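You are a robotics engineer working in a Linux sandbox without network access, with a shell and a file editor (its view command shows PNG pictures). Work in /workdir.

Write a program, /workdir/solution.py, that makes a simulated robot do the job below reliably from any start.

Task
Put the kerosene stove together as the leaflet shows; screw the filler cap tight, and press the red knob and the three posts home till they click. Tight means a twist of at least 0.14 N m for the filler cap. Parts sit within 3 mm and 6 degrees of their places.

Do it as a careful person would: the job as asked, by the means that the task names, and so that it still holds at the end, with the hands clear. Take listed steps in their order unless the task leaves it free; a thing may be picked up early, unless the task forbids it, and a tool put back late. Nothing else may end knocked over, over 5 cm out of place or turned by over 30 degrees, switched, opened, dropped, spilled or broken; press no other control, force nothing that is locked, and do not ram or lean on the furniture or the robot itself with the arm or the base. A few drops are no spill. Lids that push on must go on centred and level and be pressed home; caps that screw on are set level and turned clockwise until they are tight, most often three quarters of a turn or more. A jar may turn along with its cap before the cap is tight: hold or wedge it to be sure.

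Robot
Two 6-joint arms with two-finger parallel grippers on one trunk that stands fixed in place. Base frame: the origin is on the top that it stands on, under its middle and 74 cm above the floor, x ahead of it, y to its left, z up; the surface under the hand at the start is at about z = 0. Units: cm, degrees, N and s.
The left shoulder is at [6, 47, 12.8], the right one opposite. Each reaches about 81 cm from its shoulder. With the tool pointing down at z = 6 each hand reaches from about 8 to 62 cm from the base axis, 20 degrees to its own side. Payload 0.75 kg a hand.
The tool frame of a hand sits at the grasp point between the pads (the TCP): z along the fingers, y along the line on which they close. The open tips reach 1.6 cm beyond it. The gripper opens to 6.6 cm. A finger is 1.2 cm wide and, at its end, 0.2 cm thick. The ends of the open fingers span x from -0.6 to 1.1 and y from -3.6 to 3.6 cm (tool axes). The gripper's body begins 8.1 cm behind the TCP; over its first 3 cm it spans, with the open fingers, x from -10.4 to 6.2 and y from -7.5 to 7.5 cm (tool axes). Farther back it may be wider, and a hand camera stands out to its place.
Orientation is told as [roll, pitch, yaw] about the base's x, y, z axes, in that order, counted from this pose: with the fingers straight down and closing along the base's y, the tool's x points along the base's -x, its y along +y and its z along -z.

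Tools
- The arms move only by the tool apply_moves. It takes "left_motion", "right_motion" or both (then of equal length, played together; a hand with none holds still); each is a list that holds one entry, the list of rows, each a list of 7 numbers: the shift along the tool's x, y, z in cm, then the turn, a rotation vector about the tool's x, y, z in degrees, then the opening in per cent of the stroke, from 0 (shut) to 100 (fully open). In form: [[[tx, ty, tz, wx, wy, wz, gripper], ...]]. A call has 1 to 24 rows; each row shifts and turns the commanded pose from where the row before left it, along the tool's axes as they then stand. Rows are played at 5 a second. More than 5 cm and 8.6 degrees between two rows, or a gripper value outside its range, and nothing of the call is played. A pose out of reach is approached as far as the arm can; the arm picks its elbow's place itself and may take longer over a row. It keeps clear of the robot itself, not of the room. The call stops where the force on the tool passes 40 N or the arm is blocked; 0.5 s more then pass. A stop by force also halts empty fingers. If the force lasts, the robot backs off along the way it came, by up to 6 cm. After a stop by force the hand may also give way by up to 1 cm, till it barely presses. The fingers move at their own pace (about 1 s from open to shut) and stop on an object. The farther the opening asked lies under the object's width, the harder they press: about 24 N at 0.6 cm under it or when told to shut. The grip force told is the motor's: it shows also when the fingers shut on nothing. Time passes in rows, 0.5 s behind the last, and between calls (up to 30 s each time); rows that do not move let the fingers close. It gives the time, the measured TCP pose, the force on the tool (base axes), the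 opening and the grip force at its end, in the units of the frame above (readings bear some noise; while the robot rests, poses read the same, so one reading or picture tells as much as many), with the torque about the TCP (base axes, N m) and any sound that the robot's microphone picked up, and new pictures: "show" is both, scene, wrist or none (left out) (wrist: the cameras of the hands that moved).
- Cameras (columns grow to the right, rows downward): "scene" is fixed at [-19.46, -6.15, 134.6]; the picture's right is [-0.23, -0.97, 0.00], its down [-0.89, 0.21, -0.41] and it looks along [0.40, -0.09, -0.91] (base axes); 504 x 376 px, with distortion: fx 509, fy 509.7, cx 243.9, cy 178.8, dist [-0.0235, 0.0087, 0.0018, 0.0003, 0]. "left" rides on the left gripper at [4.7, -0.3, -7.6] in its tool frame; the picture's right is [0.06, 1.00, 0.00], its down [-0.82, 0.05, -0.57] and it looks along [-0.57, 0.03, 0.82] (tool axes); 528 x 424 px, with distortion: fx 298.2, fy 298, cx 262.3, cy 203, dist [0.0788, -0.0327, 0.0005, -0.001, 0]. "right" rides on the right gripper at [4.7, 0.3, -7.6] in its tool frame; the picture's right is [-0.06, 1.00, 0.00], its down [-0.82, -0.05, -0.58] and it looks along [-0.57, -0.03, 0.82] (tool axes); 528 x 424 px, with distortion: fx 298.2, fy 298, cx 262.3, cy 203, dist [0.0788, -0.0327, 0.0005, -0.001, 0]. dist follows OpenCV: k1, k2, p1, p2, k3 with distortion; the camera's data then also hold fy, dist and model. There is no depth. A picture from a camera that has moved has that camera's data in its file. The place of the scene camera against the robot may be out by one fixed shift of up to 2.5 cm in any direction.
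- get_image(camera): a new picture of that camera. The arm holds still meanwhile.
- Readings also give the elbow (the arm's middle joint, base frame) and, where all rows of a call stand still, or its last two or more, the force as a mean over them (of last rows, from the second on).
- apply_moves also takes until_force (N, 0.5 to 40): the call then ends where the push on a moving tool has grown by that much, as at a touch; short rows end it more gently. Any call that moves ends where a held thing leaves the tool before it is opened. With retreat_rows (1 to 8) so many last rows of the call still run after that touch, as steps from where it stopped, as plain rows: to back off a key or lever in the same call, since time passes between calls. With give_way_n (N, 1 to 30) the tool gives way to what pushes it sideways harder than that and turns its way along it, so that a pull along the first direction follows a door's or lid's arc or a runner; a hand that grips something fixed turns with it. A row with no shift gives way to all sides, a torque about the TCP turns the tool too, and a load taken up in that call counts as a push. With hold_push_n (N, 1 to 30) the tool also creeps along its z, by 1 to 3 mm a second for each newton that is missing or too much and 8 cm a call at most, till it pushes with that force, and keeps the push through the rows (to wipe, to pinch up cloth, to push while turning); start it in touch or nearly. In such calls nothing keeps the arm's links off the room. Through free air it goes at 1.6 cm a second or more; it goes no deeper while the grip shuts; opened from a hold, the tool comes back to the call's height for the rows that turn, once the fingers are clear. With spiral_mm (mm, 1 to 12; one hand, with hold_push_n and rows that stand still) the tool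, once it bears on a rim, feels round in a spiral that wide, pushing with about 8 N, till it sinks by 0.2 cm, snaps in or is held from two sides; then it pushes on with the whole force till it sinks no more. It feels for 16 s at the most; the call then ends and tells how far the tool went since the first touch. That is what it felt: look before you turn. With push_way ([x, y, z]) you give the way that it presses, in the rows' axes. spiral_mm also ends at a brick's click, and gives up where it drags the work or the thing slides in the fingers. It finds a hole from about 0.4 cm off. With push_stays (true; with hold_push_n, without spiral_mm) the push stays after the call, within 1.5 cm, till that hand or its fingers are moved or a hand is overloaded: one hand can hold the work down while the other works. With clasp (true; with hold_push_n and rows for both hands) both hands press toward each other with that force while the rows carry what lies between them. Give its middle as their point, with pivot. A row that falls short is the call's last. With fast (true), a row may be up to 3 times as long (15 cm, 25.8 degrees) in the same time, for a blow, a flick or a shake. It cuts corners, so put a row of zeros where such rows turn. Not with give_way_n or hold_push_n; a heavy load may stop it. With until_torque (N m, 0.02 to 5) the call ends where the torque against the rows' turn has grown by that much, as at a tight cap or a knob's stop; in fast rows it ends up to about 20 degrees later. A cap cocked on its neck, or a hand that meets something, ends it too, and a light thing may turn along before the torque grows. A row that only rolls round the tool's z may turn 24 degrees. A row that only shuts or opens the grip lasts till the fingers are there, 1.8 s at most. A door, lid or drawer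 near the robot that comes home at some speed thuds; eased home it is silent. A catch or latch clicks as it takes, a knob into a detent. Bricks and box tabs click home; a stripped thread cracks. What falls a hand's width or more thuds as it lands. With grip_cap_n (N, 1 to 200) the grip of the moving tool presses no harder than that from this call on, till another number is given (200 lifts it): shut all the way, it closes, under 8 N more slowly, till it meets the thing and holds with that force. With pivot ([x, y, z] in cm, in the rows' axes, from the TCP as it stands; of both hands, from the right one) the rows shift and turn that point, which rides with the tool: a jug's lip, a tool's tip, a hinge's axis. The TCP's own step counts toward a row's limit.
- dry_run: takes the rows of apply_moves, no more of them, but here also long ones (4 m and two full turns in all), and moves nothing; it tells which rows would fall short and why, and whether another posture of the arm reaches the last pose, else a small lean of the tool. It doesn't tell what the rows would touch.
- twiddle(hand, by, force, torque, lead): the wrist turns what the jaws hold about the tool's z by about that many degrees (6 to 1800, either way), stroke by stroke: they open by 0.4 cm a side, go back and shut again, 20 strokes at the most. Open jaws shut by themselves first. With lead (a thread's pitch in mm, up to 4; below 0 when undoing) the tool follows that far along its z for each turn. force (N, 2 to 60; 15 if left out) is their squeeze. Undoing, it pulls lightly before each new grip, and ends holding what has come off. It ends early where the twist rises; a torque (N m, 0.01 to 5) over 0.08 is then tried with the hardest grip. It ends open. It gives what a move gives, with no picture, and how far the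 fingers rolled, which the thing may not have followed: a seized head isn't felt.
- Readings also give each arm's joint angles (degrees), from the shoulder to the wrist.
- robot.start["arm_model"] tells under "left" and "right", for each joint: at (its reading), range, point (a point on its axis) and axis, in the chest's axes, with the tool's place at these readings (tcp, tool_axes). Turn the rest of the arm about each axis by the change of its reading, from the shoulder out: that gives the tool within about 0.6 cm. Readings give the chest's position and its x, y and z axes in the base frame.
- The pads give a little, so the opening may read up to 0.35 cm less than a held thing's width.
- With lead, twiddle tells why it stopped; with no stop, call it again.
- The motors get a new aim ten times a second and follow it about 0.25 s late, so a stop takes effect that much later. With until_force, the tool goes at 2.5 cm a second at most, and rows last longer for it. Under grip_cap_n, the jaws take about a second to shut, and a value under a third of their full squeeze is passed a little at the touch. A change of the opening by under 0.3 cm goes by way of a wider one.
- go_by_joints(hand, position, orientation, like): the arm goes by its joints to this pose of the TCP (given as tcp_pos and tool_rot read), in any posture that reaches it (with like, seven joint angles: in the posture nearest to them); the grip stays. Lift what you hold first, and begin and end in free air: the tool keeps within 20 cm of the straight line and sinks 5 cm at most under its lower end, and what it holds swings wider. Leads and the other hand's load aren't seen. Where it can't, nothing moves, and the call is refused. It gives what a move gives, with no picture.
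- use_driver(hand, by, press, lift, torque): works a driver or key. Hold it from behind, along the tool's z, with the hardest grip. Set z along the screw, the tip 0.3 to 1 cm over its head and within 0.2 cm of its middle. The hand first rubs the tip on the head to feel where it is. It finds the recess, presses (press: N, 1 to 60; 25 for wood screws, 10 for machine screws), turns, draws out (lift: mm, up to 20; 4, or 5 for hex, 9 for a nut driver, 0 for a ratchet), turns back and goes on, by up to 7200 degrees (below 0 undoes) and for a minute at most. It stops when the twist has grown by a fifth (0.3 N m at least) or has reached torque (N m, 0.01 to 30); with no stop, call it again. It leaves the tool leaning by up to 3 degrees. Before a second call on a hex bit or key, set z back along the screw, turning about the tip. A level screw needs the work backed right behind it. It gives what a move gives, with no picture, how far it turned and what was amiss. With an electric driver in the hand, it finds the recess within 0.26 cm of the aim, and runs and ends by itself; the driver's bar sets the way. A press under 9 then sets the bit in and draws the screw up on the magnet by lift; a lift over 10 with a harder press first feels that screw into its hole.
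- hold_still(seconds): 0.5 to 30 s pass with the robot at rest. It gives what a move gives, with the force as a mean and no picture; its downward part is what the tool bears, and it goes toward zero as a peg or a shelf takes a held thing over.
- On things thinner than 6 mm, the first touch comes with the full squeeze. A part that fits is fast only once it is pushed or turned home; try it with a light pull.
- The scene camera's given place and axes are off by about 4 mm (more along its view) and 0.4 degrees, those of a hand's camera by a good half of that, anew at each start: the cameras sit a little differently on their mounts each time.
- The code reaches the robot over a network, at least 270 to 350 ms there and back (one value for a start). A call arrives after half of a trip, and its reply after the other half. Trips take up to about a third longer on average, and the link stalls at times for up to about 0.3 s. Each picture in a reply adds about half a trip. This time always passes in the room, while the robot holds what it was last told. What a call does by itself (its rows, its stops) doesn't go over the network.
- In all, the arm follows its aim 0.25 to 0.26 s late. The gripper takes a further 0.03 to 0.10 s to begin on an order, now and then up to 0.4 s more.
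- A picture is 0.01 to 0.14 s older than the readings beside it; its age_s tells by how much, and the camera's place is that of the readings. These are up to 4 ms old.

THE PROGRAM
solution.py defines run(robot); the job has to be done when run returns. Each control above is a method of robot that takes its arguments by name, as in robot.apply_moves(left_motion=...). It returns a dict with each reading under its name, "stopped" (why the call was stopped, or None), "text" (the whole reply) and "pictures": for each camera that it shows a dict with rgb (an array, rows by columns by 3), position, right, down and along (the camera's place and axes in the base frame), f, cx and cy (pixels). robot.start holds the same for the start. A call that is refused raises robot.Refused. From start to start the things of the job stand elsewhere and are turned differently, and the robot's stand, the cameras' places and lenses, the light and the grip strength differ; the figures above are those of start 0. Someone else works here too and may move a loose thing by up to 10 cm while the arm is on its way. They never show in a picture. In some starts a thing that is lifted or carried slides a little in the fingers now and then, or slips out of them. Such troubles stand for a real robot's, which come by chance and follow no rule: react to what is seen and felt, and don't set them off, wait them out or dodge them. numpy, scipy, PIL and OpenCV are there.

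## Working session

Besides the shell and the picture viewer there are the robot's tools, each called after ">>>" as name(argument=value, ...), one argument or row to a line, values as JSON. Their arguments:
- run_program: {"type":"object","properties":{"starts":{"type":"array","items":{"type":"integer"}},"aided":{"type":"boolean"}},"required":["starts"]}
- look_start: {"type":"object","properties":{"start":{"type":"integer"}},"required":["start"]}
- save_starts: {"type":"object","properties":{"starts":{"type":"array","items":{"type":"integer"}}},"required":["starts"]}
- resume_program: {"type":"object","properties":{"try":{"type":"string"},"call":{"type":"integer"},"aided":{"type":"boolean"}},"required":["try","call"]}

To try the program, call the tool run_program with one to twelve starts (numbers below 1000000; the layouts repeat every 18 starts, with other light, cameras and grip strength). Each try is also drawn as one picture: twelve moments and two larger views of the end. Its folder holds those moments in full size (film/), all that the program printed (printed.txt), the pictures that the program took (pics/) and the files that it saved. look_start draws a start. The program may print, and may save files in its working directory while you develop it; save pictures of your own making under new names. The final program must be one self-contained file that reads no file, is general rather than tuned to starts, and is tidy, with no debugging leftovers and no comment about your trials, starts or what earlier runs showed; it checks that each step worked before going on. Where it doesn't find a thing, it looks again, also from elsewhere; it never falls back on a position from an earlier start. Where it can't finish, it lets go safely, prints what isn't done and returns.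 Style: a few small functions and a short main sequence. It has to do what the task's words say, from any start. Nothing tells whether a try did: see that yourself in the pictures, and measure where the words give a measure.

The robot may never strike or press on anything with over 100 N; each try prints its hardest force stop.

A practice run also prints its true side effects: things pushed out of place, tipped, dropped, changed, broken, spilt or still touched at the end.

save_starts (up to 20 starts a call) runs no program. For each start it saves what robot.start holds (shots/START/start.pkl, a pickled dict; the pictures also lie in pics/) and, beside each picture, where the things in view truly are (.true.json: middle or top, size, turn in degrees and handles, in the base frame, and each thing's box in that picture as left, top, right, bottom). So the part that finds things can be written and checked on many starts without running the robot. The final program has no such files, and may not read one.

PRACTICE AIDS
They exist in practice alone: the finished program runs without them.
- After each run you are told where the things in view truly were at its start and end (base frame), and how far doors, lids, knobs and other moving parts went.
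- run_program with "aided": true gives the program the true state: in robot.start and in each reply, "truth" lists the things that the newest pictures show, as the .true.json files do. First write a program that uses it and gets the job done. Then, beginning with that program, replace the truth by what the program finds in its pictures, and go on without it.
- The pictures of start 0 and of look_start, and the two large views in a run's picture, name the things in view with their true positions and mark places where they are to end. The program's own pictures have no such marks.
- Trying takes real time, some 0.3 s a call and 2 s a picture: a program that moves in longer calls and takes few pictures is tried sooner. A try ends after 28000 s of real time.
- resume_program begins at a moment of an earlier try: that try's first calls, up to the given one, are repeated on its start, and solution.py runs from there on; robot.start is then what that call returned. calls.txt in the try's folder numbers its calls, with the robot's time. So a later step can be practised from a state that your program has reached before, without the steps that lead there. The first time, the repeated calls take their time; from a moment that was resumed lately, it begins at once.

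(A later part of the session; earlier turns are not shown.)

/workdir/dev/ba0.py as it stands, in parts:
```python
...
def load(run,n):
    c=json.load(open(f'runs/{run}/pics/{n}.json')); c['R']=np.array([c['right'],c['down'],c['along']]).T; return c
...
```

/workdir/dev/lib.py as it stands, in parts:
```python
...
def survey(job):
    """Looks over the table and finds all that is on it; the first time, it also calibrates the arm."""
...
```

```bash
cd /workdir && cat src/f_plan.py src/g_find.py
```

```text
# ---------------------------------------------------------------- planning

PAD = pose(0.2, 0, 0.8)     # the middle of the pads, in the tool frame
PARKED = np.array([0, -3, 83, 0, 100, 0])


def clearance(arm, q, width, obstacles):
    """How far the arm and its load are from the obstacles."""
    tool, links = arm.tool(q), arm.links(q)
    local = apply(inv(tool), obstacles)
    local = local[norm(local, axis=1) < 26]
    gaps = [body_gap(local, width), 2.5 * finger_gap(local, width)]
    elbow, wrist = apply(links[2], arm.points[2]), apply(links[4], arm.points[4])
    for a, b in (((arm.points[1] + elbow) / 2, elbow), (elbow, wrist), (wrist, apply(tool, (0, 0, -13)))):
        along = np.clip((obstacles - a) @ (b - a) / norm(b - a) ** 2, 0, 1)
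        gaps.append(norm(obstacles - a - np.outer(along, b - a), axis=1) - 3.5)
    return min(np.min(gap, initial=9) for gap in gaps)


def load_clearance(arm, q, obstacles):
    if not arm.load:
        return 9
    radius, top = arm.load.shape.size()
    local = apply(inv(arm.tool(q) @ arm.held), obstacles)
    return np.maximum(norm(local[:, :2], axis=1) - radius, abs(local[:, 2] - top / 2) - top / 2).min()


def strain(arm, tool, width, obstacles):
    """How awkward it is to work at a pose: near things, stretched, folded or twisted."""
    try:
        q = arm.solve(tool)
        elbow = min(q[2], arm.solve(raised(tool, 4), q)[2])
    except Trouble:
        return np.inf
    gap = clearance(arm, q, width, obstacles)
    bends = np.maximum([(60 - elbow) / 20, (q[2] - 145) / 10, (35 - q[4]) / 15, (abs(q[5]) - 130) / 25], 0)
    return np.inf if gap < 0 or elbow < 24 else 12 * np.exp(-gap / 0.9) + bends @ bends + abs(q[5]) / 200


def gape(part):
    return min(part.width + 1.8, STROKE)


def grips(part):
    """Poses of the tool in the part's frame, with what each one's lean costs."""
    for lean, flip in product(range(-16, 41, 8), (0, 180) if part.offset else (0,)):
        at = pose(rz=part.phase) @ pose(0, part.offset, part.level, rz=flip)
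        yield at @ pose(ry=-lean) @ DOWN @ inv(PAD), ((lean - 8) / (20 if lean > 0 else 12)) ** 2


def turns(job, arm, part, place, grip, width):
    """The poses of a part that look the same at a place, each with its strain, the easiest first."""
    obstacles, stove, options = job.obstacles(part), job.stove().at(job.tank.pose), []
    for angle in range(0, 360, part.symmetry or 15):
        T = place @ pose(rz=angle)
        hidden = stove.hides(apply(T, [(0, 0, part.depth + 0.2)]), apply(T @ grip, arm.camera_mount[:3, 3]))[0]
        options.append((strain(arm, T @ grip, width, obstacles) + 3 * hidden * (part.width < 3), T))
    return sorted(options, key=lambda option: option[0])


def grip_options(job, arm, part, goal):
    """The ways to take a part from where it is to a goal, the easiest first: cost, grip and the part's pose."""
    options = []
    for grip, cost in grips(part):
        takes = turns(job, arm, part, part.pose, grip, gape(part))[:4]
        if takes[0][0] < np.inf:
            put = turns(job, arm, part, goal, grip, part.width + 0.7)[0][0]
            options += [(cost + take + put, grip, start) for take, start in takes if take + put < np.inf]
    return sorted(options, key=lambda option: option[0])


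def routes(job, arm, goal):
    """Clear ways to a goal of the joints, the best first. The shoulder lifts the arm over what stands between."""
    obstacles, options = job.obstacles(), []
    way = np.linspace(0, 1, 201)[:, None]
    hump = np.clip(np.minimum(way, 1 - way) / 0.25, 0, 1)
    progress = (1 - np.cos(np.pi * np.clip(1.25 * way - 0.125, 0, 1))) / 2
    for lift in range(0, 43, 6):
        path = arm.q + (goal - arm.q) * progress - hump * (0, lift, 0, 0, 0, 0)
        rows = np.r_[0, np.cumsum(norm(np.diff(path, axis=0) / (4.5, 4.5, 6, 8, 7, 8), axis=1))]
        even = np.linspace(0, rows[-1], int(rows[-1]) + 3)[1:]
        path = np.transpose([np.interp(even, rows, angles) for angles in path.T])
        gaps = np.array([min(clearance(arm, q, arm.opening, obstacles), load_clearance(arm, q, obstacles)) for q in path])
        if gaps.min() > min(gaps[0] - 0.01, gaps[-1] - 0.01, 0.3):
            options.append((np.exp(-gaps).sum() + lift / 30, list(path)))
    return [path for _, path in sorted(options, key=lambda option: option[0])]


def travel(job, arm, goal, beyond=()):
    """Goes to a goal of the joints, if the robot can get there and go on through the angles beyond."""
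    if arm.adrift:
        arm.settle()
    for path in routes(job, arm, goal)[:3]:
        if arm.allows(path + list(beyond)):
            arm.play(path)
            arm.learn_sag(goal)
            return True
    return False


def go(job, arm, goal):
    if not travel(job, arm, goal):
        raise Trouble("there is no clear way")


# ---------------------------------------------------------------- finding things

CLEAR = 0.36    # the least score of a fit that is believed
FREE = (1.5, 1.5, 1.5, 4, 4, 4)
LOOKOUTS = ([(waist, -3, 83, 0, 121, 0) for waist in (-20, 0, 20, 40, 60, 80)]
            + [(waist, 23, 52, 0, 111, 0) for waist in (75, 60, 45, 20, -10)])
STANDPOINTS = [(30, -40, -10, 0), (27, 10, -15, -15), (30, 30, 20, 15), (26, 0, 0, 10),
               (27, 80, 0, -18), (26, 60, 25, 0), (26, -30, 25, 0), (27, -75, 5, 18)]
TABLE = np.stack(np.meshgrid(np.arange(6, 62, 0.5), np.arange(-76, 36, 0.5), [0], indexing="ij"), -1)[:, :, 0]


def camera_at(arm, target, distance, azimuth, lean, roll=0.0):
    """The tool's pose from which the camera sees a point, just beyond the fingertips. Azimuth 0 leans to the shoulder."""
    x, y = np.subtract(target[:2], arm.points[0, :2])
    T = pose(*target, rz=np.degrees(np.arctan2(y, x)) + azimuth) @ pose(ry=-lean) @ pose(rx=roll) @ DOWN
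    return T @ pose(*(distance * np.array([0.42, 0, -0.91]) - (4.7, 0, -7.6)))


def adjust(arm, thing, sightings):
    """Finds the arm's errors, and the pose of a thing, that best explain the sightings. Returns what is left over."""
    scale = np.r_[[1.5] * 6, [0.3] * 3, [2.0] * 3, 3, 3, 10]
    floor = np.diag(np.square([0.03, 0.03, 0.05, 0.12, 0.12, 0.12]))
    roots = [np.linalg.cholesky(inv(inv(weight + 1e-3 * np.eye(6)) + floor)).T for _, _, weight in sightings]

    def place(x):
        return thing.pose @ pose(x[12], x[13], rz=x[14])

    def misses(y):
        x = y * scale
        seen = [root @ between(arm.hand(q, x[:12]) @ arm.camera_mount @ T, place(x)) for (q, T, _), root in zip(sightings, roots)]
        return np.r_[np.ravel(seen), y]
    found = least_squares(misses, np.r_[arm.errors, 0, 0, 0] / scale, loss="soft_l1", f_scale=2)
    arm.errors, thing.pose = found.x[:12] * scale[:12], place(found.x * scale)
    note("adjust", arm.errors, thing.pose[:2, 3], heading(thing.pose), "rms", np.sqrt(np.mean(found.fun[:-15] ** 2)))
    return np.sqrt(np.mean(found.fun[:-15] ** 2))


def calibrate(job, arm, thing):
    """Looks at a thing from several sides to learn how far the arm truly is from its readings."""
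    sightings, arm.errors, misses = [], np.zeros(12), 0
    for standpoint in STANDPOINTS:
        with suppress(Trouble):
            go(job, arm, arm.solve(camera_at(arm, apply(thing.pose, (0, 0, 5)), *standpoint)))
            view = arm.look()
            found = search([view], thing.shape, thing.pose, 6 if len(sightings) < 2 else 3, (-6, -2, 2, 6), spread=FREE)
            found = fit([view], thing.shape, found.pose, FREE)
            note_view(f"cal {found.score:.2f}", view, (thing.shape, found.pose))
            if found.score > 0.42:
                sightings.append((view.q, inv(view.pose) @ found.pose, found.weight))
                misses = adjust(arm, thing, sightings)
    if misses > 1.5 or len(sightings) < (6 if thing is job.tank else 2):
        arm.errors, thing.pose = np.zeros(12), None
        raise Trouble(f"the {thing.name} has moved or was not seen clearly")
    arm.calibrated = True


def chart(views, shape, z=0.0):
    """How well the views bear out a shape at each spot of the table."""
    def score(tile):
        middle = tile.mean((0, 1))
        seeing = [view for view in views if view.share(tile[::9, ::9]) > 0]
        return support(seeing, shape, raised(pose(*middle), z), (tile - middle).reshape(-1, 3), pitch=1).reshape(tile.shape[:2])
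    return np.block([[score(tile) for tile in np.split(strip, 8, axis=1)] for strip in np.split(TABLE, 4)])


def peaks(scores, count):
    for _ in range(count):
        best = TABLE[np.unravel_index(np.argmax(scores), scores.shape)]
        scores = np.where(norm(TABLE - best, axis=2) < 2.5, -1, scores)
        yield pose(*best)


def best_fit(views, shape, guesses, radius=0.5, turns=(0,), others=(), spread=LYING):
    """The best fit near any of the guesses, each in the three views that show most of it."""
    fits = [search(sorted(views, key=lambda view: -view.share(apply(T, shape.surface())))[:3], shape, T, radius, turns, others, spread)
            for T in guesses]
    note("   fits", [(round(float(f.score), 2), *f.pose[:2, 3].round().astype(int).tolist()) for f in fits])
    best = max(fits, key=lambda found: found.score, default=None)
    return upright(best.pose) if best and best.score > CLEAR else None


def is_red(views, point):
    colours = [view.rgb[view.lookup(view.pixels(point))[:2]] + 10.0 for view in views if view.share(point)]
    return bool(colours) and np.median([red / green for red, green, _ in colours]) > 1.7


def find(job, views, part, shape):
    """Searches the whole table for a part, where nothing else is known to stand."""
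    scores, (radius, top) = chart(views, shape), shape.size()
    for other, T in job.things(part):
        scores[norm(TABLE - T[:3, 3], axis=2) < min(other.size()[0], 9) + 0.8 * radius] = -1
    guesses = [T for T in peaks(scores, 2 if radius > 6 else 8) if is_red(views, T[:3, 3] + (0, 0, top)) == (part.name == "knob")]
    return best_fit(views, shape, guesses, turns=range(0, part.symmetry or 1, 5), others=job.things(part))


def find_rack(job, views):
    """Searches for the pattern in which the tubes and posts stand."""
    parts = [part for part in job.parts if part.hole is not None]
    charts, options = {name: chart(views, shape, 0.5) for name, shape in {part.name: part.shape for part in parts}.items()}, []
    for angle in range(0, 360, 3):
        steps = [np.rint(-2 * (pose(rz=angle) @ part.hole)[:2, 3]).astype(int) for part in parts]
        scores = sum(np.roll(charts[part.name], step, axis=(0, 1)) for part, step in zip(parts, steps))
        options.append((scores.max(), next(peaks(scores, 1)) @ pose(rz=angle)))
    options.sort(key=lambda option: -option[0])
    return best_fit(views, job.full_rack(), [T for _, T in options[:4]])


def survey(job):
    """Looks over the table and finds all that is on it; the first time, it also calibrates the arm."""
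    arm, views = job.right, []
    for angles in LOOKOUTS:
        if travel(job, arm, np.array(angles)):
            views.append(arm.look())
    if not arm.calibrated:
        sightings = (best_fit([view], TANK, peaks(chart([view], TANK), 1), 1, range(0, 360, 5), spread=FREE)
                     for view in sorted(views, key=lambda view: -view.share(grid(12, 2) + (33, -22, 5))))
        job.tank.pose = next((T for T in sightings if T is not None), None)
        if job.tank.pose is None:
            raise Trouble("the tank was not found")
        calibrate(job, arm, job.tank)
        for view in views:
            view.pose = arm.hand(view.q) @ arm.camera_mount
    things = {job.tank: job.stove(), job.rack: job.full_rack(), **{part: part.shape for part in job.loose()}}
    for thing, shape in things.items():
        if thing.pose is not None:
            thing.pose = best_fit(views, shape, [thing.pose], 1.5, (-4, 0, 4))
    for thing, shape in sorted(things.items(), key=lambda item: -item[1].size()[0]):
        if thing.pose is None:
            thing.pose = find_rack(job, views) if thing is job.rack else find(job, views, thing, shape)
        note("survey", thing.name, None if thing.pose is None else (thing.pose[:2, 3], round(heading(thing.pose))))
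    note_views(views, *job.things())
    if all(thing.pose is not None for thing in things):
        job.fence_in()
```

```bash
cd /workdir && cat src/h_handle.py src/i_fit.py src/z_notes.py build.py
```

```text
# ---------------------------------------------------------------- picking

def backed_off(tool, distance):
    way = np.array([0, 0, 1]) - tool[:3, 2]
    return pose(*distance * way / norm(way)) @ tool


def sight(job, arm, part):
    """Measures a part from close by."""
    view = arm.look()
    if part.hole is not None:
        rack = search([view], job.full_rack(), job.rack.pose, 2.5, (-4, 0, 4))
        note("rack", rack.score, rack.points, between(job.rack.pose, rack.pose))
        job.rack.pose = upright(rack.pose) if rack.score > CLEAR else None
        guess = rack.pose @ part.hole @ pose(rz=heading(part.pose) - heading(rack.pose))
        found = fit([view], part.shape, guess, (0.05, 0.05, 0.03, 1.5, 1.5, 0.1), [(job.full_rack(part), rack.pose)])
    else:
        spread = LYING if part.pose[2, 3] < 1 else (0.5, 0.5, 0.3, 2, 2, 3)
        found = search([view], part.shape, part.pose, 2.5, (-8, -4, 0, 4, 8) if part.symmetry else (0,), job.things(part), spread)
    note("found", found.score, found.points, between(part.pose, found.pose))
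    note_view(f"pre {part.name} {found.score:.2f}", view, (part.shape, found.pose), *job.things(part)[:2])
    moved, part.pose = norm((found.pose - part.pose)[:3, 3]), found.pose if found.score > CLEAR else None
    if part.pose is None or job.rack.pose is None or moved > 2:
        raise Trouble(f"the {part.name} is not where it was")


def grasp(job, arm, part, options):
    """Takes a part with the first of the grips that the robot can get to, and lifts it."""
    for cost, grip, start in options[:8]:
        goal = arm.solve(backed_off(start @ grip, 6))
        note("grasp", part.name, "cost", cost, "lean", 180 - tilt(grip), "heading", heading(start), start[:3, 3])
        if travel(job, arm, goal, beyond=arm.straight(raised(start @ grip, -0.3), 3, goal)):
            break
    else:
        raise Trouble(f"the {part.name} is out of reach")
    part.pose = start
    sight(job, arm, part)
    tool = part.pose @ grip
    arm.line(backed_off(tool, 3), opening=gape(part))
    arm.learn_sag(arm.solve(backed_off(tool, 3), arm.q))
    arm.line(tool, pace=1)
    note("at grip", between(tool, arm.tool()))
    held = inv(arm.tool()) @ part.pose
    arm.grip(0)
    note("closed", arm.width, arm.reply[arm.side + "_grip_force"], "moved", between(inv(held), inv(part.pose) @ arm.tool()))
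    if not arm.holds(part):
        arm.grip(gape(part))
        raise Trouble(f"the fingers missed the {part.name}")
    arm.load, arm.held = part, pose(y=-(held @ grip @ PAD)[1, 3]) @ held
    part.hole = None
    arm.line(raised(arm.tool(), 4), pace=1.5)


def measure_load(arm, view, others=()):
    """Finds from a picture how the part sits in the fingers, also after it has slid or swung."""
    part, tool, pivot = arm.load, arm.tool(), inv(arm.held) @ PAD
    spread, fits = np.array([0.15, 0.08, 0.15, 1.5, 3, 2]), []
    for drop, swing in product((0, 0.4, 0.8), (0, -6, 6, -14, 14)):
        start = raised(tool @ PAD @ pose(ry=swing) @ inv(PAD) @ arm.held, -drop)
        found = fit([view], part.shape, start, spread, others, pivot=pivot, reaches=(6, 4, 3, 2, 1.5, 1, 1))
        fits.append((found.score * (0.85 if fits else 1), found))
        if fits[0][0] > 0.55:
            break
    found = max(fits, key=lambda option: option[0])[1]
    note("load", found.score, found.points, between(PAD, inv(tool) @ found.pose @ pivot), "first", fits[0][0])
    arm.held = inv(tool) @ found.pose


def release(arm):
    """Opens the fingers, and draws them up and back to where the camera sees the part."""
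    part, tool = arm.load, arm.tool()
    part.pose, arm.load = arm.load_pose(), None
    arm.grip(part.width + 0.7)
    arm.line(raised(arm.tool(), 3.2))
    arm.line(backed_off(tool, 7), opening=STROKE)


def set_down(job, arm, place):
    """Stands the held part on the table."""
    place = turns(job, arm, arm.load, place, inv(arm.held), gape(arm.load))[0][1]
    go(job, arm, arm.solve(raised(place, 4) @ inv(arm.held)))
    measure_load(arm, arm.look())
    arm.line(raised(place, 0.8) @ inv(arm.held))
    for height in np.arange(0.3, -1.3, -0.3):
        arm.line(raised(place, height) @ inv(arm.held))
        note("set down", height, arm.load_pose()[2, 3], arm.reply[arm.side + "_force"])
        if arm.reply[arm.side + "_force"][2] > 5:
            break
    part = arm.load
    release(arm)
    part.pose = upright(part.pose)


def free_spots(job, part, arm):
    """Places on the table with room for a part, those first that this arm and the right arm reach best."""
    spots, obstacles = TABLE[::4, ::4].reshape(-1, 3), job.obstacles(part)
    room = np.array([norm(obstacles[:, :2] - spot[:2], axis=1).min() for spot in spots]) - part.shape.size()[0]
    reach = [norm(spots[:, :2] - hand.points[0, :2], axis=1) for hand in (job.right, arm)]
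    cost = np.maximum(reach[0] - 45, 0) ** 2 + np.maximum(reach[1] - 50, 0) ** 2 + 15 * np.maximum(9 - room, 0) ** 2
    return [pose(*spots[i]) for i in np.argsort(cost) if room[i] > 3 and 15 < spots[i, 0] < 52 and -60 < spots[i, 1] < 20]


def pass_over(job, part):
    """The left arm stands a part where the right arm can take it."""
    arm = job.left
    go(job, job.right, PARKED)
    if not arm.calibrated:
        calibrate(job, arm, part)
    for spot in free_spots(job, part, arm)[:12:3]:
        options = grip_options(job, arm, part, spot)
        note("spot", spot[:2, 3], [option[0] for option in options[:1]])
        if options:
            grasp(job, arm, part, options)
            set_down(job, arm, spot)
            break
    go(job, arm, PARKED)


def fetch(job, part):
    """Gets a part into the right hand."""
    if part.hole is not None:
        part.pose = job.rack.pose @ part.hole
    seat = job.tank.pose @ part.seat
    options = grip_options(job, job.right, part, seat)
    if part.hole is None and norm(part.pose[:2, 3] - job.right.points[0, :2]) > 58 and not (options and options[0][0] < 7):
        pass_over(job, part)
        options = grip_options(job, job.right, part, seat)
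    grasp(job, job.right, part, options)


# ---------------------------------------------------------------- fitting

def find_seat(job, view, part, at):
    """The pose of the stove as a picture shows it by the parts that guide this one, which stands or hangs at a pose."""
    guides = job.stove(lambda other: other.name in part.guides)
    others = [(job.stove(lambda other: other.name not in part.guides), job.tank.pose), (part.shape, at)]
    found = search([view], guides, job.tank.pose, 1, others=others, spread=(0.2, 0.2, 0.08, 0.15, 0.15, 0.7))
    note("stove", found.score, found.points, between(job.tank.pose, found.pose))
    note_view(f"{part.name} {found.score:.2f} {found.points}", view, (part.shape, at), (guides, found.pose), others=others[:1])
    if found.points < 40:
        return job.tank.pose
    if found.score < 0.25:
        job.tank.pose = None
        raise Trouble("the stove is not where it was")
    if "tank" in part.guides and found.score > 0.45:
        job.tank.pose = upright(found.pose)
    return found.pose


def trim(arm, seat):
    """Brings the held part over its seat by the wrist alone, whose joints have the least friction."""
    def miss(q):
        now = arm.tool(q) @ arm.held
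        return np.r_[(seat - now)[:2, 3], 0.05 * between(now, seat)[5]]
    for _ in range(4):
        note("trim", miss(arm.q), "tilt", between(seat, arm.load_pose())[3:5], "z", (arm.load_pose() - seat)[2, 3])
        if norm(miss(arm.q)) < 0.06:
            break
        slopes = np.transpose([miss(arm.q) - miss(arm.q + step) for step in np.eye(6)[3:]])
        step = np.linalg.solve(slopes.T @ slopes + 1e-4 * np.eye(3), slopes.T @ miss(arm.q))
        arm.play([arm.q + np.r_[0, 0, 0, np.clip(0.8 * step, -2, 2)]])


def hover(job, arm):
    """Brings the held part, level and centred, to just above its seat. Returns the seat."""
    part = arm.load
    seat = turns(job, arm, part, job.tank.pose @ part.seat, inv(arm.held), part.width + 0.7)[0][1]
    local = inv(job.tank.pose) @ seat
    go(job, arm, arm.solve(raised(seat, max(job.stove().size()[1] + 1.5 - seat[2, 3], part.depth + 3)) @ inv(arm.held)))
    for gap in (2.0, 0.45, 0.45, 0.45):
        view = arm.look()
        measure_load(arm, view, [(job.stove(), job.tank.pose)])
        seat = find_seat(job, view, part, arm.load_pose()) @ local
        seat = upright(seat, seat[2, 3])
        miss = between(raised(seat, part.depth + 0.45), arm.load_pose())
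        if (abs(miss) < (0.35, 0.35, 0.35, 1.2, 1.2, 2)).all():
            break
        goal = raised(seat, part.depth + gap) @ inv(arm.held)
        arm.line(goal)
        arm.learn_sag(arm.solve(goal, arm.q))
    trim(arm, seat)
    return seat


def lower(arm, seat, height, push=0.0):
    """Takes the held part straight down to a height over its seat. Returns the height at which it is held up, if it is."""
    arm.line(pose(*(raised(seat, height) - arm.load_pose())[:3, 3]) @ arm.tool(), pace=0.4, push=push)
    note("lower", height, push, "rel", between(seat, arm.load_pose()), "F", arm.reply["right_force"], "w", arm.width)
    return (arm.load_pose() - seat)[2, 3] if arm.reply[arm.side + "_force"][2] > 4.5 else -np.inf


def put_on(job, arm):
    """Seats the held part and lets go of it."""
    part = arm.load
    seat = hover(job, arm)
    if part.depth > 0.8 and lower(arm, seat, part.depth - 0.55) > part.depth - 0.35:
        raise Trouble(f"the {part.name} has caught on a rim")
    if part.clicks:
        arm.heard = ""
        for push in (4, 9, 14):
            if "snap" not in arm.heard:
                lower(arm, seat, 0, push)
        if "snap" not in arm.heard:
            raise Trouble(f"the {part.name} has not clicked")
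    else:
        if part.depth > 0.8:
            lower(arm, seat, 0.3)
            trim(arm, seat)
        if lower(arm, seat, -0.1, push=1) > 0.33:
            raise Trouble(f"the {part.name} has not gone home")
    release(arm)


def check(job, arm, part):
    """Looks whether a part stands in its seat."""
    view = arm.look()
    stove = find_seat(job, view, part, part.pose)
    seat = stove @ part.seat
    seat = seat @ pose(rz=round(between(seat, part.pose)[5] / (part.symmetry or 1)) * (part.symmetry or 1))
    found = fit([view], part.shape, seat, (0.15, 0.15, 0.3, 2, 2, 2), [(job.stove(), stove)], reaches=(8, 6, 4, 3, 2, 1, 1))
    miss = between(seat, found.pose)
    note("check", found.score, found.points, miss)
    note_view(f"check {found.score:.2f}", view, (part.shape, found.pose), (job.stove(), stove))
    note_truth(arm, part)
    part.pose = found.pose if found.score > 0.3 else None
    if part.pose is None or norm(miss[:2]) > 0.25 or miss[2] > 0.35 or norm(miss[3:5]) > 3:
        raise Trouble(f"the {part.name} does not sit in its place")


def screw_tight(job, arm, cap):
    """Turns the cap clockwise, stroke by stroke, till it stops the wrist twice running."""
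    def hold(height):
        tool = raised(job.tank.pose @ cap.seat, cap.level + 0.8 + height) @ DOWN
        return tool @ pose(rz=-130 - arm.solve(tool)[5])
    go(job, arm, arm.solve(hold(3)))
    stops = 0
    for stroke in range(9):
        arm.line(hold(-min(0.1 * stroke, 0.3)), pace=0.8, opening=cap.width + 1.4)
        note("miss", between(hold(0), arm.tool()))
        arm.play([arm.q], opening=0, rest=3)
        arm.play([arm.q], push=6)
        stops = 0 if arm.send([(0, 0, 0.007, 0, 0, 13)] * 20, until_torque=0.18) else stops + 1
        note("twist", stroke, arm.q[5], between(hold(0), arm.tool())[:3], arm.reply["right_force"], arm.reply["right_moment"], arm.width)
        arm.grip(cap.width + 1.4)
        if stops == 2:
            break
        back = -130 - arm.q[5]
        arm.send([(0, 0, 0, 0, 0, back / (1 + abs(back) // 23))] * int(1 + abs(back) // 23))
        note_truth(arm, cap, look=True)
    arm.line(raised(arm.tool(), 6), opening=STROKE)
    if stops < 2:
        raise Trouble("the cap has not come tight")
    cap.seat = raised(cap.seat, -0.35)
    check(job, arm, cap)


# ---------------------------------------------------------------- the job

def draw_back(job):
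    """Lifts the hands out of whatever they were doing, and parks the left one."""
    for arm in (job.right, job.left):
        with suppress(Trouble):
            if arm.tool()[2, 3] < 22:
                arm.line(raised(arm.tool(), 4), pace=1)
            if not arm.load:
                arm.grip(STROKE)
    go(job, job.left, PARKED)


def assemble(job, part):
    """Fits one part, trying again when a step has not worked."""
    arm = job.right
    for tries_left in range(6, -1, -1):
        try:
            if job.tank.pose is None or job.rack.pose is None or (part in job.loose() and part.pose is None):
                survey(job)
                continue
            if not arm.load:
                fetch(job, part)
            put_on(job, arm)
            check(job, arm, part)
            if part.name == "cap":
                screw_tight(job, arm, part)
            part.fitted = True
            return
        except Trouble as trouble:
            note("TROUBLE", trouble)
            if not tries_left:
                raise
            draw_back(job)
    raise Trouble(f"the {part.name} was not found")


def run(robot):
    job = Job(robot)
    try:
        go(job, job.left, PARKED)
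        for part in job.parts:
            note_checkpoint(job, part.name)
            assemble(job, part)
    except (Trouble, robot.Refused) as trouble:
        print(f"Stopped: {trouble}. Not fitted: {', '.join(part.name for part in job.parts if not part.fitted)}.")
    with suppress(Trouble, robot.Refused):
        go(job, job.right, PARKED)


# ---- development only
import os, pickle, time, traceback
np.set_printoptions(precision=2, suppress=True, linewidth=220)
_LOG = []; _STATE = dict(n=0, clock=0.0, file=None, calls=0)
def note(*words):
    if _STATE['file'] is None: _STATE['file'] = open('log.txt', 'w')
    print(f"[{_STATE['calls']} {_STATE['clock']:.0f}]", *[round(float(w), 2) if isinstance(w, (float, np.floating)) else w for w in words], file=_STATE['file'], flush=True)
def overlay(view, items, scale=2, others=()):
    im = (255 * (view.rgb[..., ::-1] / 255.) ** .7)
    im = cv2.resize((im * np.where(view.free, 1, .75)[..., None]).astype(np.uint8), None, fx=scale, fy=scale, interpolation=cv2.INTER_CUBIC)
    for k, (shape, T) in enumerate(items):
        uv = view.pixels(view.outline(shape, T, [*others, *[i for j, i in enumerate(items) if j != k]])[0]); uv = uv[view.lookup(uv)[2]]
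        for u, v in uv: cv2.circle(im, (int(((u + .5) * scale - .5) * 16), int(((v + .5) * scale - .5) * 16)), 13, [(0, 0, 255), (255, 0, 255), (255, 255, 0), (0, 255, 255)][k % 4], -1, cv2.LINE_AA, 4)
    return np.ascontiguousarray(im[::-1, ::-1]) if view.rgb.shape[1] == 528 else im
def note_view(name, view, *items, others=()):
    os.makedirs('ov', exist_ok=True); _STATE['n'] += 1
    im = overlay(view, items, others=others); cv2.putText(im, f"{_STATE['n']} {name}", (5, 25), 0, .9, (0, 255, 255), 2)
    cv2.imwrite(f"ov/{_STATE['n']:03d}.jpg", im, [cv2.IMWRITE_JPEG_QUALITY, 88]); note('view', _STATE['n'], name)
    _LOG.append(dict(view=name, n=_STATE['n'], call=_STATE['calls'], pose=view.pose, free=np.packbits(view.free), items=[T for _, T in items]))
def note_data(name, **data): _LOG.append(dict(data=name, call=_STATE['calls'], **data))
class Spy:
    def __init__(s, robot): s.robot, s.start, s.Refused = robot, robot.start, robot.Refused; _LOG.append(dict(start=robot.start))
    def __getattr__(s, name):
        def call(**kw):
            r = getattr(s.robot, name)(**kw); _STATE['calls'] += 1; _STATE['clock'] = r.get('clock', _STATE['clock'])
            _LOG.append(dict(call=_STATE['calls'], name=name, kw=kw, r={k: ({c: {a: b for a, b in p.items() if a != 'rgb'} for c, p in v.items()} if k == 'pictures' else v) for k, v in r.items()}))
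            extra = [l for l in r['text'].split('\n') if l and not l.startswith(('clock', 'left_', 'right_', 'chest', 'right joints', 'left joints'))]
            if extra and name != 'get_image' and r['text'] != 'every row is in reach': note('  >>', name, ' | '.join(extra)[:600])
            return r
        return call
def note_run(main, robot):
    t, c = time.time(), time.process_time()
    try: main(Spy(robot))
    except Exception: note(traceback.format_exc()); print(traceback.format_exc()[-600:])
    finally:
        note('real', time.time() - t, 'cpu', time.process_time() - c); pickle.dump(_LOG, open('log.pkl', 'wb'))
def note_play(arm, rows, path):
    if len(path): note("   play", len(rows), "miss", arm.q - path[-1], "cm", (arm.forward(arm.q) - arm.forward(path[-1]))[:3, 3], "w", arm.width, "F", arm.reply[arm.side + "_force"])
def note_views(views, *items):
    for v in views: note_view('survey', v, *items)
def note_checkpoint(job, name):
    os.makedirs('cp', exist_ok=True)
    def arm(a): return dict(vars(a), robot=None, reply={k: v for k, v in a.reply.items() if k != 'pictures'}, load=None if a.load is None else job.parts.index(a.load))
    state = {k: ([dict(vars(p), shape=None) for p in v] if k == 'parts' else dict(vars(v), shape=None) if isinstance(v, Part) else arm(v) if isinstance(v, Arm) else v) for k, v in vars(job).items()}
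    pickle.dump(state, open(f"cp/{_STATE['calls']}.pkl", 'wb')); note('CHECKPOINT', _STATE['calls'], name)
def restore(robot, path):
    state = pickle.load(open(path, 'rb')); job = Job.__new__(Job); vars(job).update(state)
    job.tank, job.rack, job.parts = Part('tank', TANK, np.eye(4), symmetry=360, fitted=True), Part('rack', RACK), all_parts()
    for side in ('right', 'left'):
        a = Arm.__new__(Arm); vars(a).update(state[side]); a.robot = robot; setattr(job, side, a)
        if a.load is not None: a.load = job.parts[a.load]
    for p, d in zip([job.tank, job.rack, *job.parts], [state['tank'], state['rack'], *state['parts']]):
        p.pose, p.hole, p.fitted = d['pose'], d['hole'], d['fitted']
        if p.name == 'cap': p.seat = d['seat']
    return job
def note_truth(arm, part, look=False):
    if 'truth' not in arm.robot.start: return
    if look: arm.look()
    T = arm.reply.get('truth') or []
    note('truth', [(t['name'], *t['centre'][:2], t['foot_top_z'][0], t['tilt'], t['yaw']) for t in T if 'tank' in t['name'] or (part.name in t['name'] and norm(np.subtract(t['centre'][:2], part.pose[:2, 3])) < 3)])
import sys,glob,re
# build.py [extra files] -> solution.py with notes;  build.py final -> clean solution.py; always writes dev/lib.py
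core=''.join(open(f).read() for f in sorted(glob.glob('/workdir/src/[a-y]_*.py')))
notes=open('/workdir/src/z_notes.py').read()
open('/workdir/dev/lib.py','w').write(core+notes)
if sys.argv[1:]==['final']:
    text=''.join(l for l in core.splitlines(True) if not re.match(r'\s*note(_\w+)?\(',l)).rstrip()+'\n'
    open('/workdir/solution.py','w').write(text)
elif sys.argv[1:]!=['lib']:
    text=core+notes+''.join(open(f).read() for f in sys.argv[1:])+'\n_main = run\ndef run(robot): note_run(_main, robot)\n'
    open('/workdir/solution.py','w').write(text)
```

```bash
cd /workdir && cat dev/t4.py && cat ov.py && ls dev runs shots | head -120
```

```text
import sys,pickle,time; sys.path.insert(0,'/workdir/dev')
import lib
from lib import *
lib.note=lambda *a:print(*a) if a[0]!='adjust' else None; lib.note_view=lambda *a,**k:None; lib.note_views=lambda *a:None
for seed in map(int,sys.argv[1:]):
    o=pickle.load(open(f'/workdir/runs/009_start{seed}/survey.pkl','rb'))
    class R: start=o['start']
    job=Job(R); arm=job.right; it=iter(o['views'])
    def look():
        v=next(it); w=View(v['picture']); w.q=v['q']; w.pose=arm.hand(w.q)@arm.camera_mount; w.mask_fingers(arm.tool(w.q),v['width']); return w
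    arm.look=look; lib.travel=lambda *a,**k:True; lib.LOOKOUTS=lib.LOOKOUTS[:7]
    t=time.time(); survey(job); print(seed,'time',time.time()-t)
import sys,cv2,numpy as np
# ov.py run scale ncols n... -> v/a.png   (n may be run:n)
run=sys.argv[1]; s=float(sys.argv[2]); n=int(sys.argv[3]); ims=[]
for a in sys.argv[4:]:
    if ':' in a: run,a=a.split(':')
    lo,_,hi=a.partition('-')
    for k in range(int(lo),int(hi or lo)+1):
        im=cv2.imread(f'/workdir/runs/{run}/ov/{k:03d}.jpg')
        if im is not None: ims.append(cv2.resize(im,(int(1056*s),int(848*s)),interpolation=cv2.INTER_AREA))
while len(ims)%n: ims.append(ims[0]*0)
cv2.imwrite('/workdir/v/a.png',np.vstack([np.hstack(ims[i:i+n]) for i in range(0,len(ims),n)]))
dev:
an10.py
an5.py
an5b.py
an5c.py
an7.py
an8.py
an9.py
ba0.py
base0.py
e1.py
e2.py
e3.py
g2.py
g3.py
g4.py
g_fing.py
g_fing2.py
g_parts.py
g_tank.py
kin.py
lib.py
pnp5.pkl
pnp5.py
shapes.py
t1.py
t2.py
t3.py
t4.py
t5.py
t6.py
t7.py
util.py
v4.pkl
v9.pkl
vis.py
x0.py
x1.py
x2.py
x3.py

runs:
002_start9
003_start9
004_start4
004_start9
005_start1
005_start13
005_start15
005_start22
005_start27
005_start7
006_start4
006_start9
007_start4
007_start9
008_start12
008_start4
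008_start6
009_start18
009_start19
009_start20
009_start21
009_start22
009_start23
009_start24
009_start25
009_start26

shots:
0
1
10
11
12
13
14
15
16
17
2
3
4
5
6
7
8
9
```

View /workdir/start0/pics/000_scene.png

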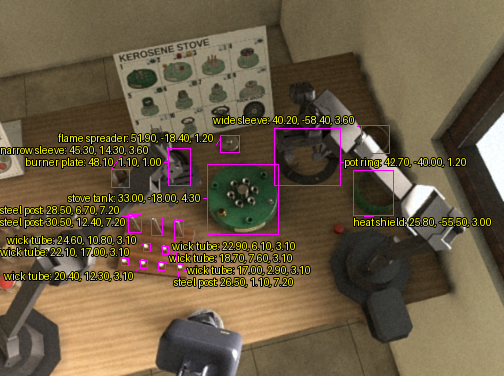

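```bash
cd /workdir && python3 build.py lib && cd dev && cat > t8.py <<'EOF'
import sys,pickle,time; sys.path.insert(0,'/workdir/dev')
import cv2, numpy as np
ims=[]
for seed in (18,20,22,25):
    o=pickle.load(open(f'/workdir/runs/009_start{seed}/survey.pkl','rb'))
    for k in (1,3,4):
        ims.append(o['views'][k]['picture']['rgb'][::-1,::-1,::-1])
cv2.imwrite('/workdir/v/a.png',np.vstack([np.hstack(ims[i:i+3]) for i in range(0,12,3)]))
EOF
python3 t8.py
```

```text
(no output)
```

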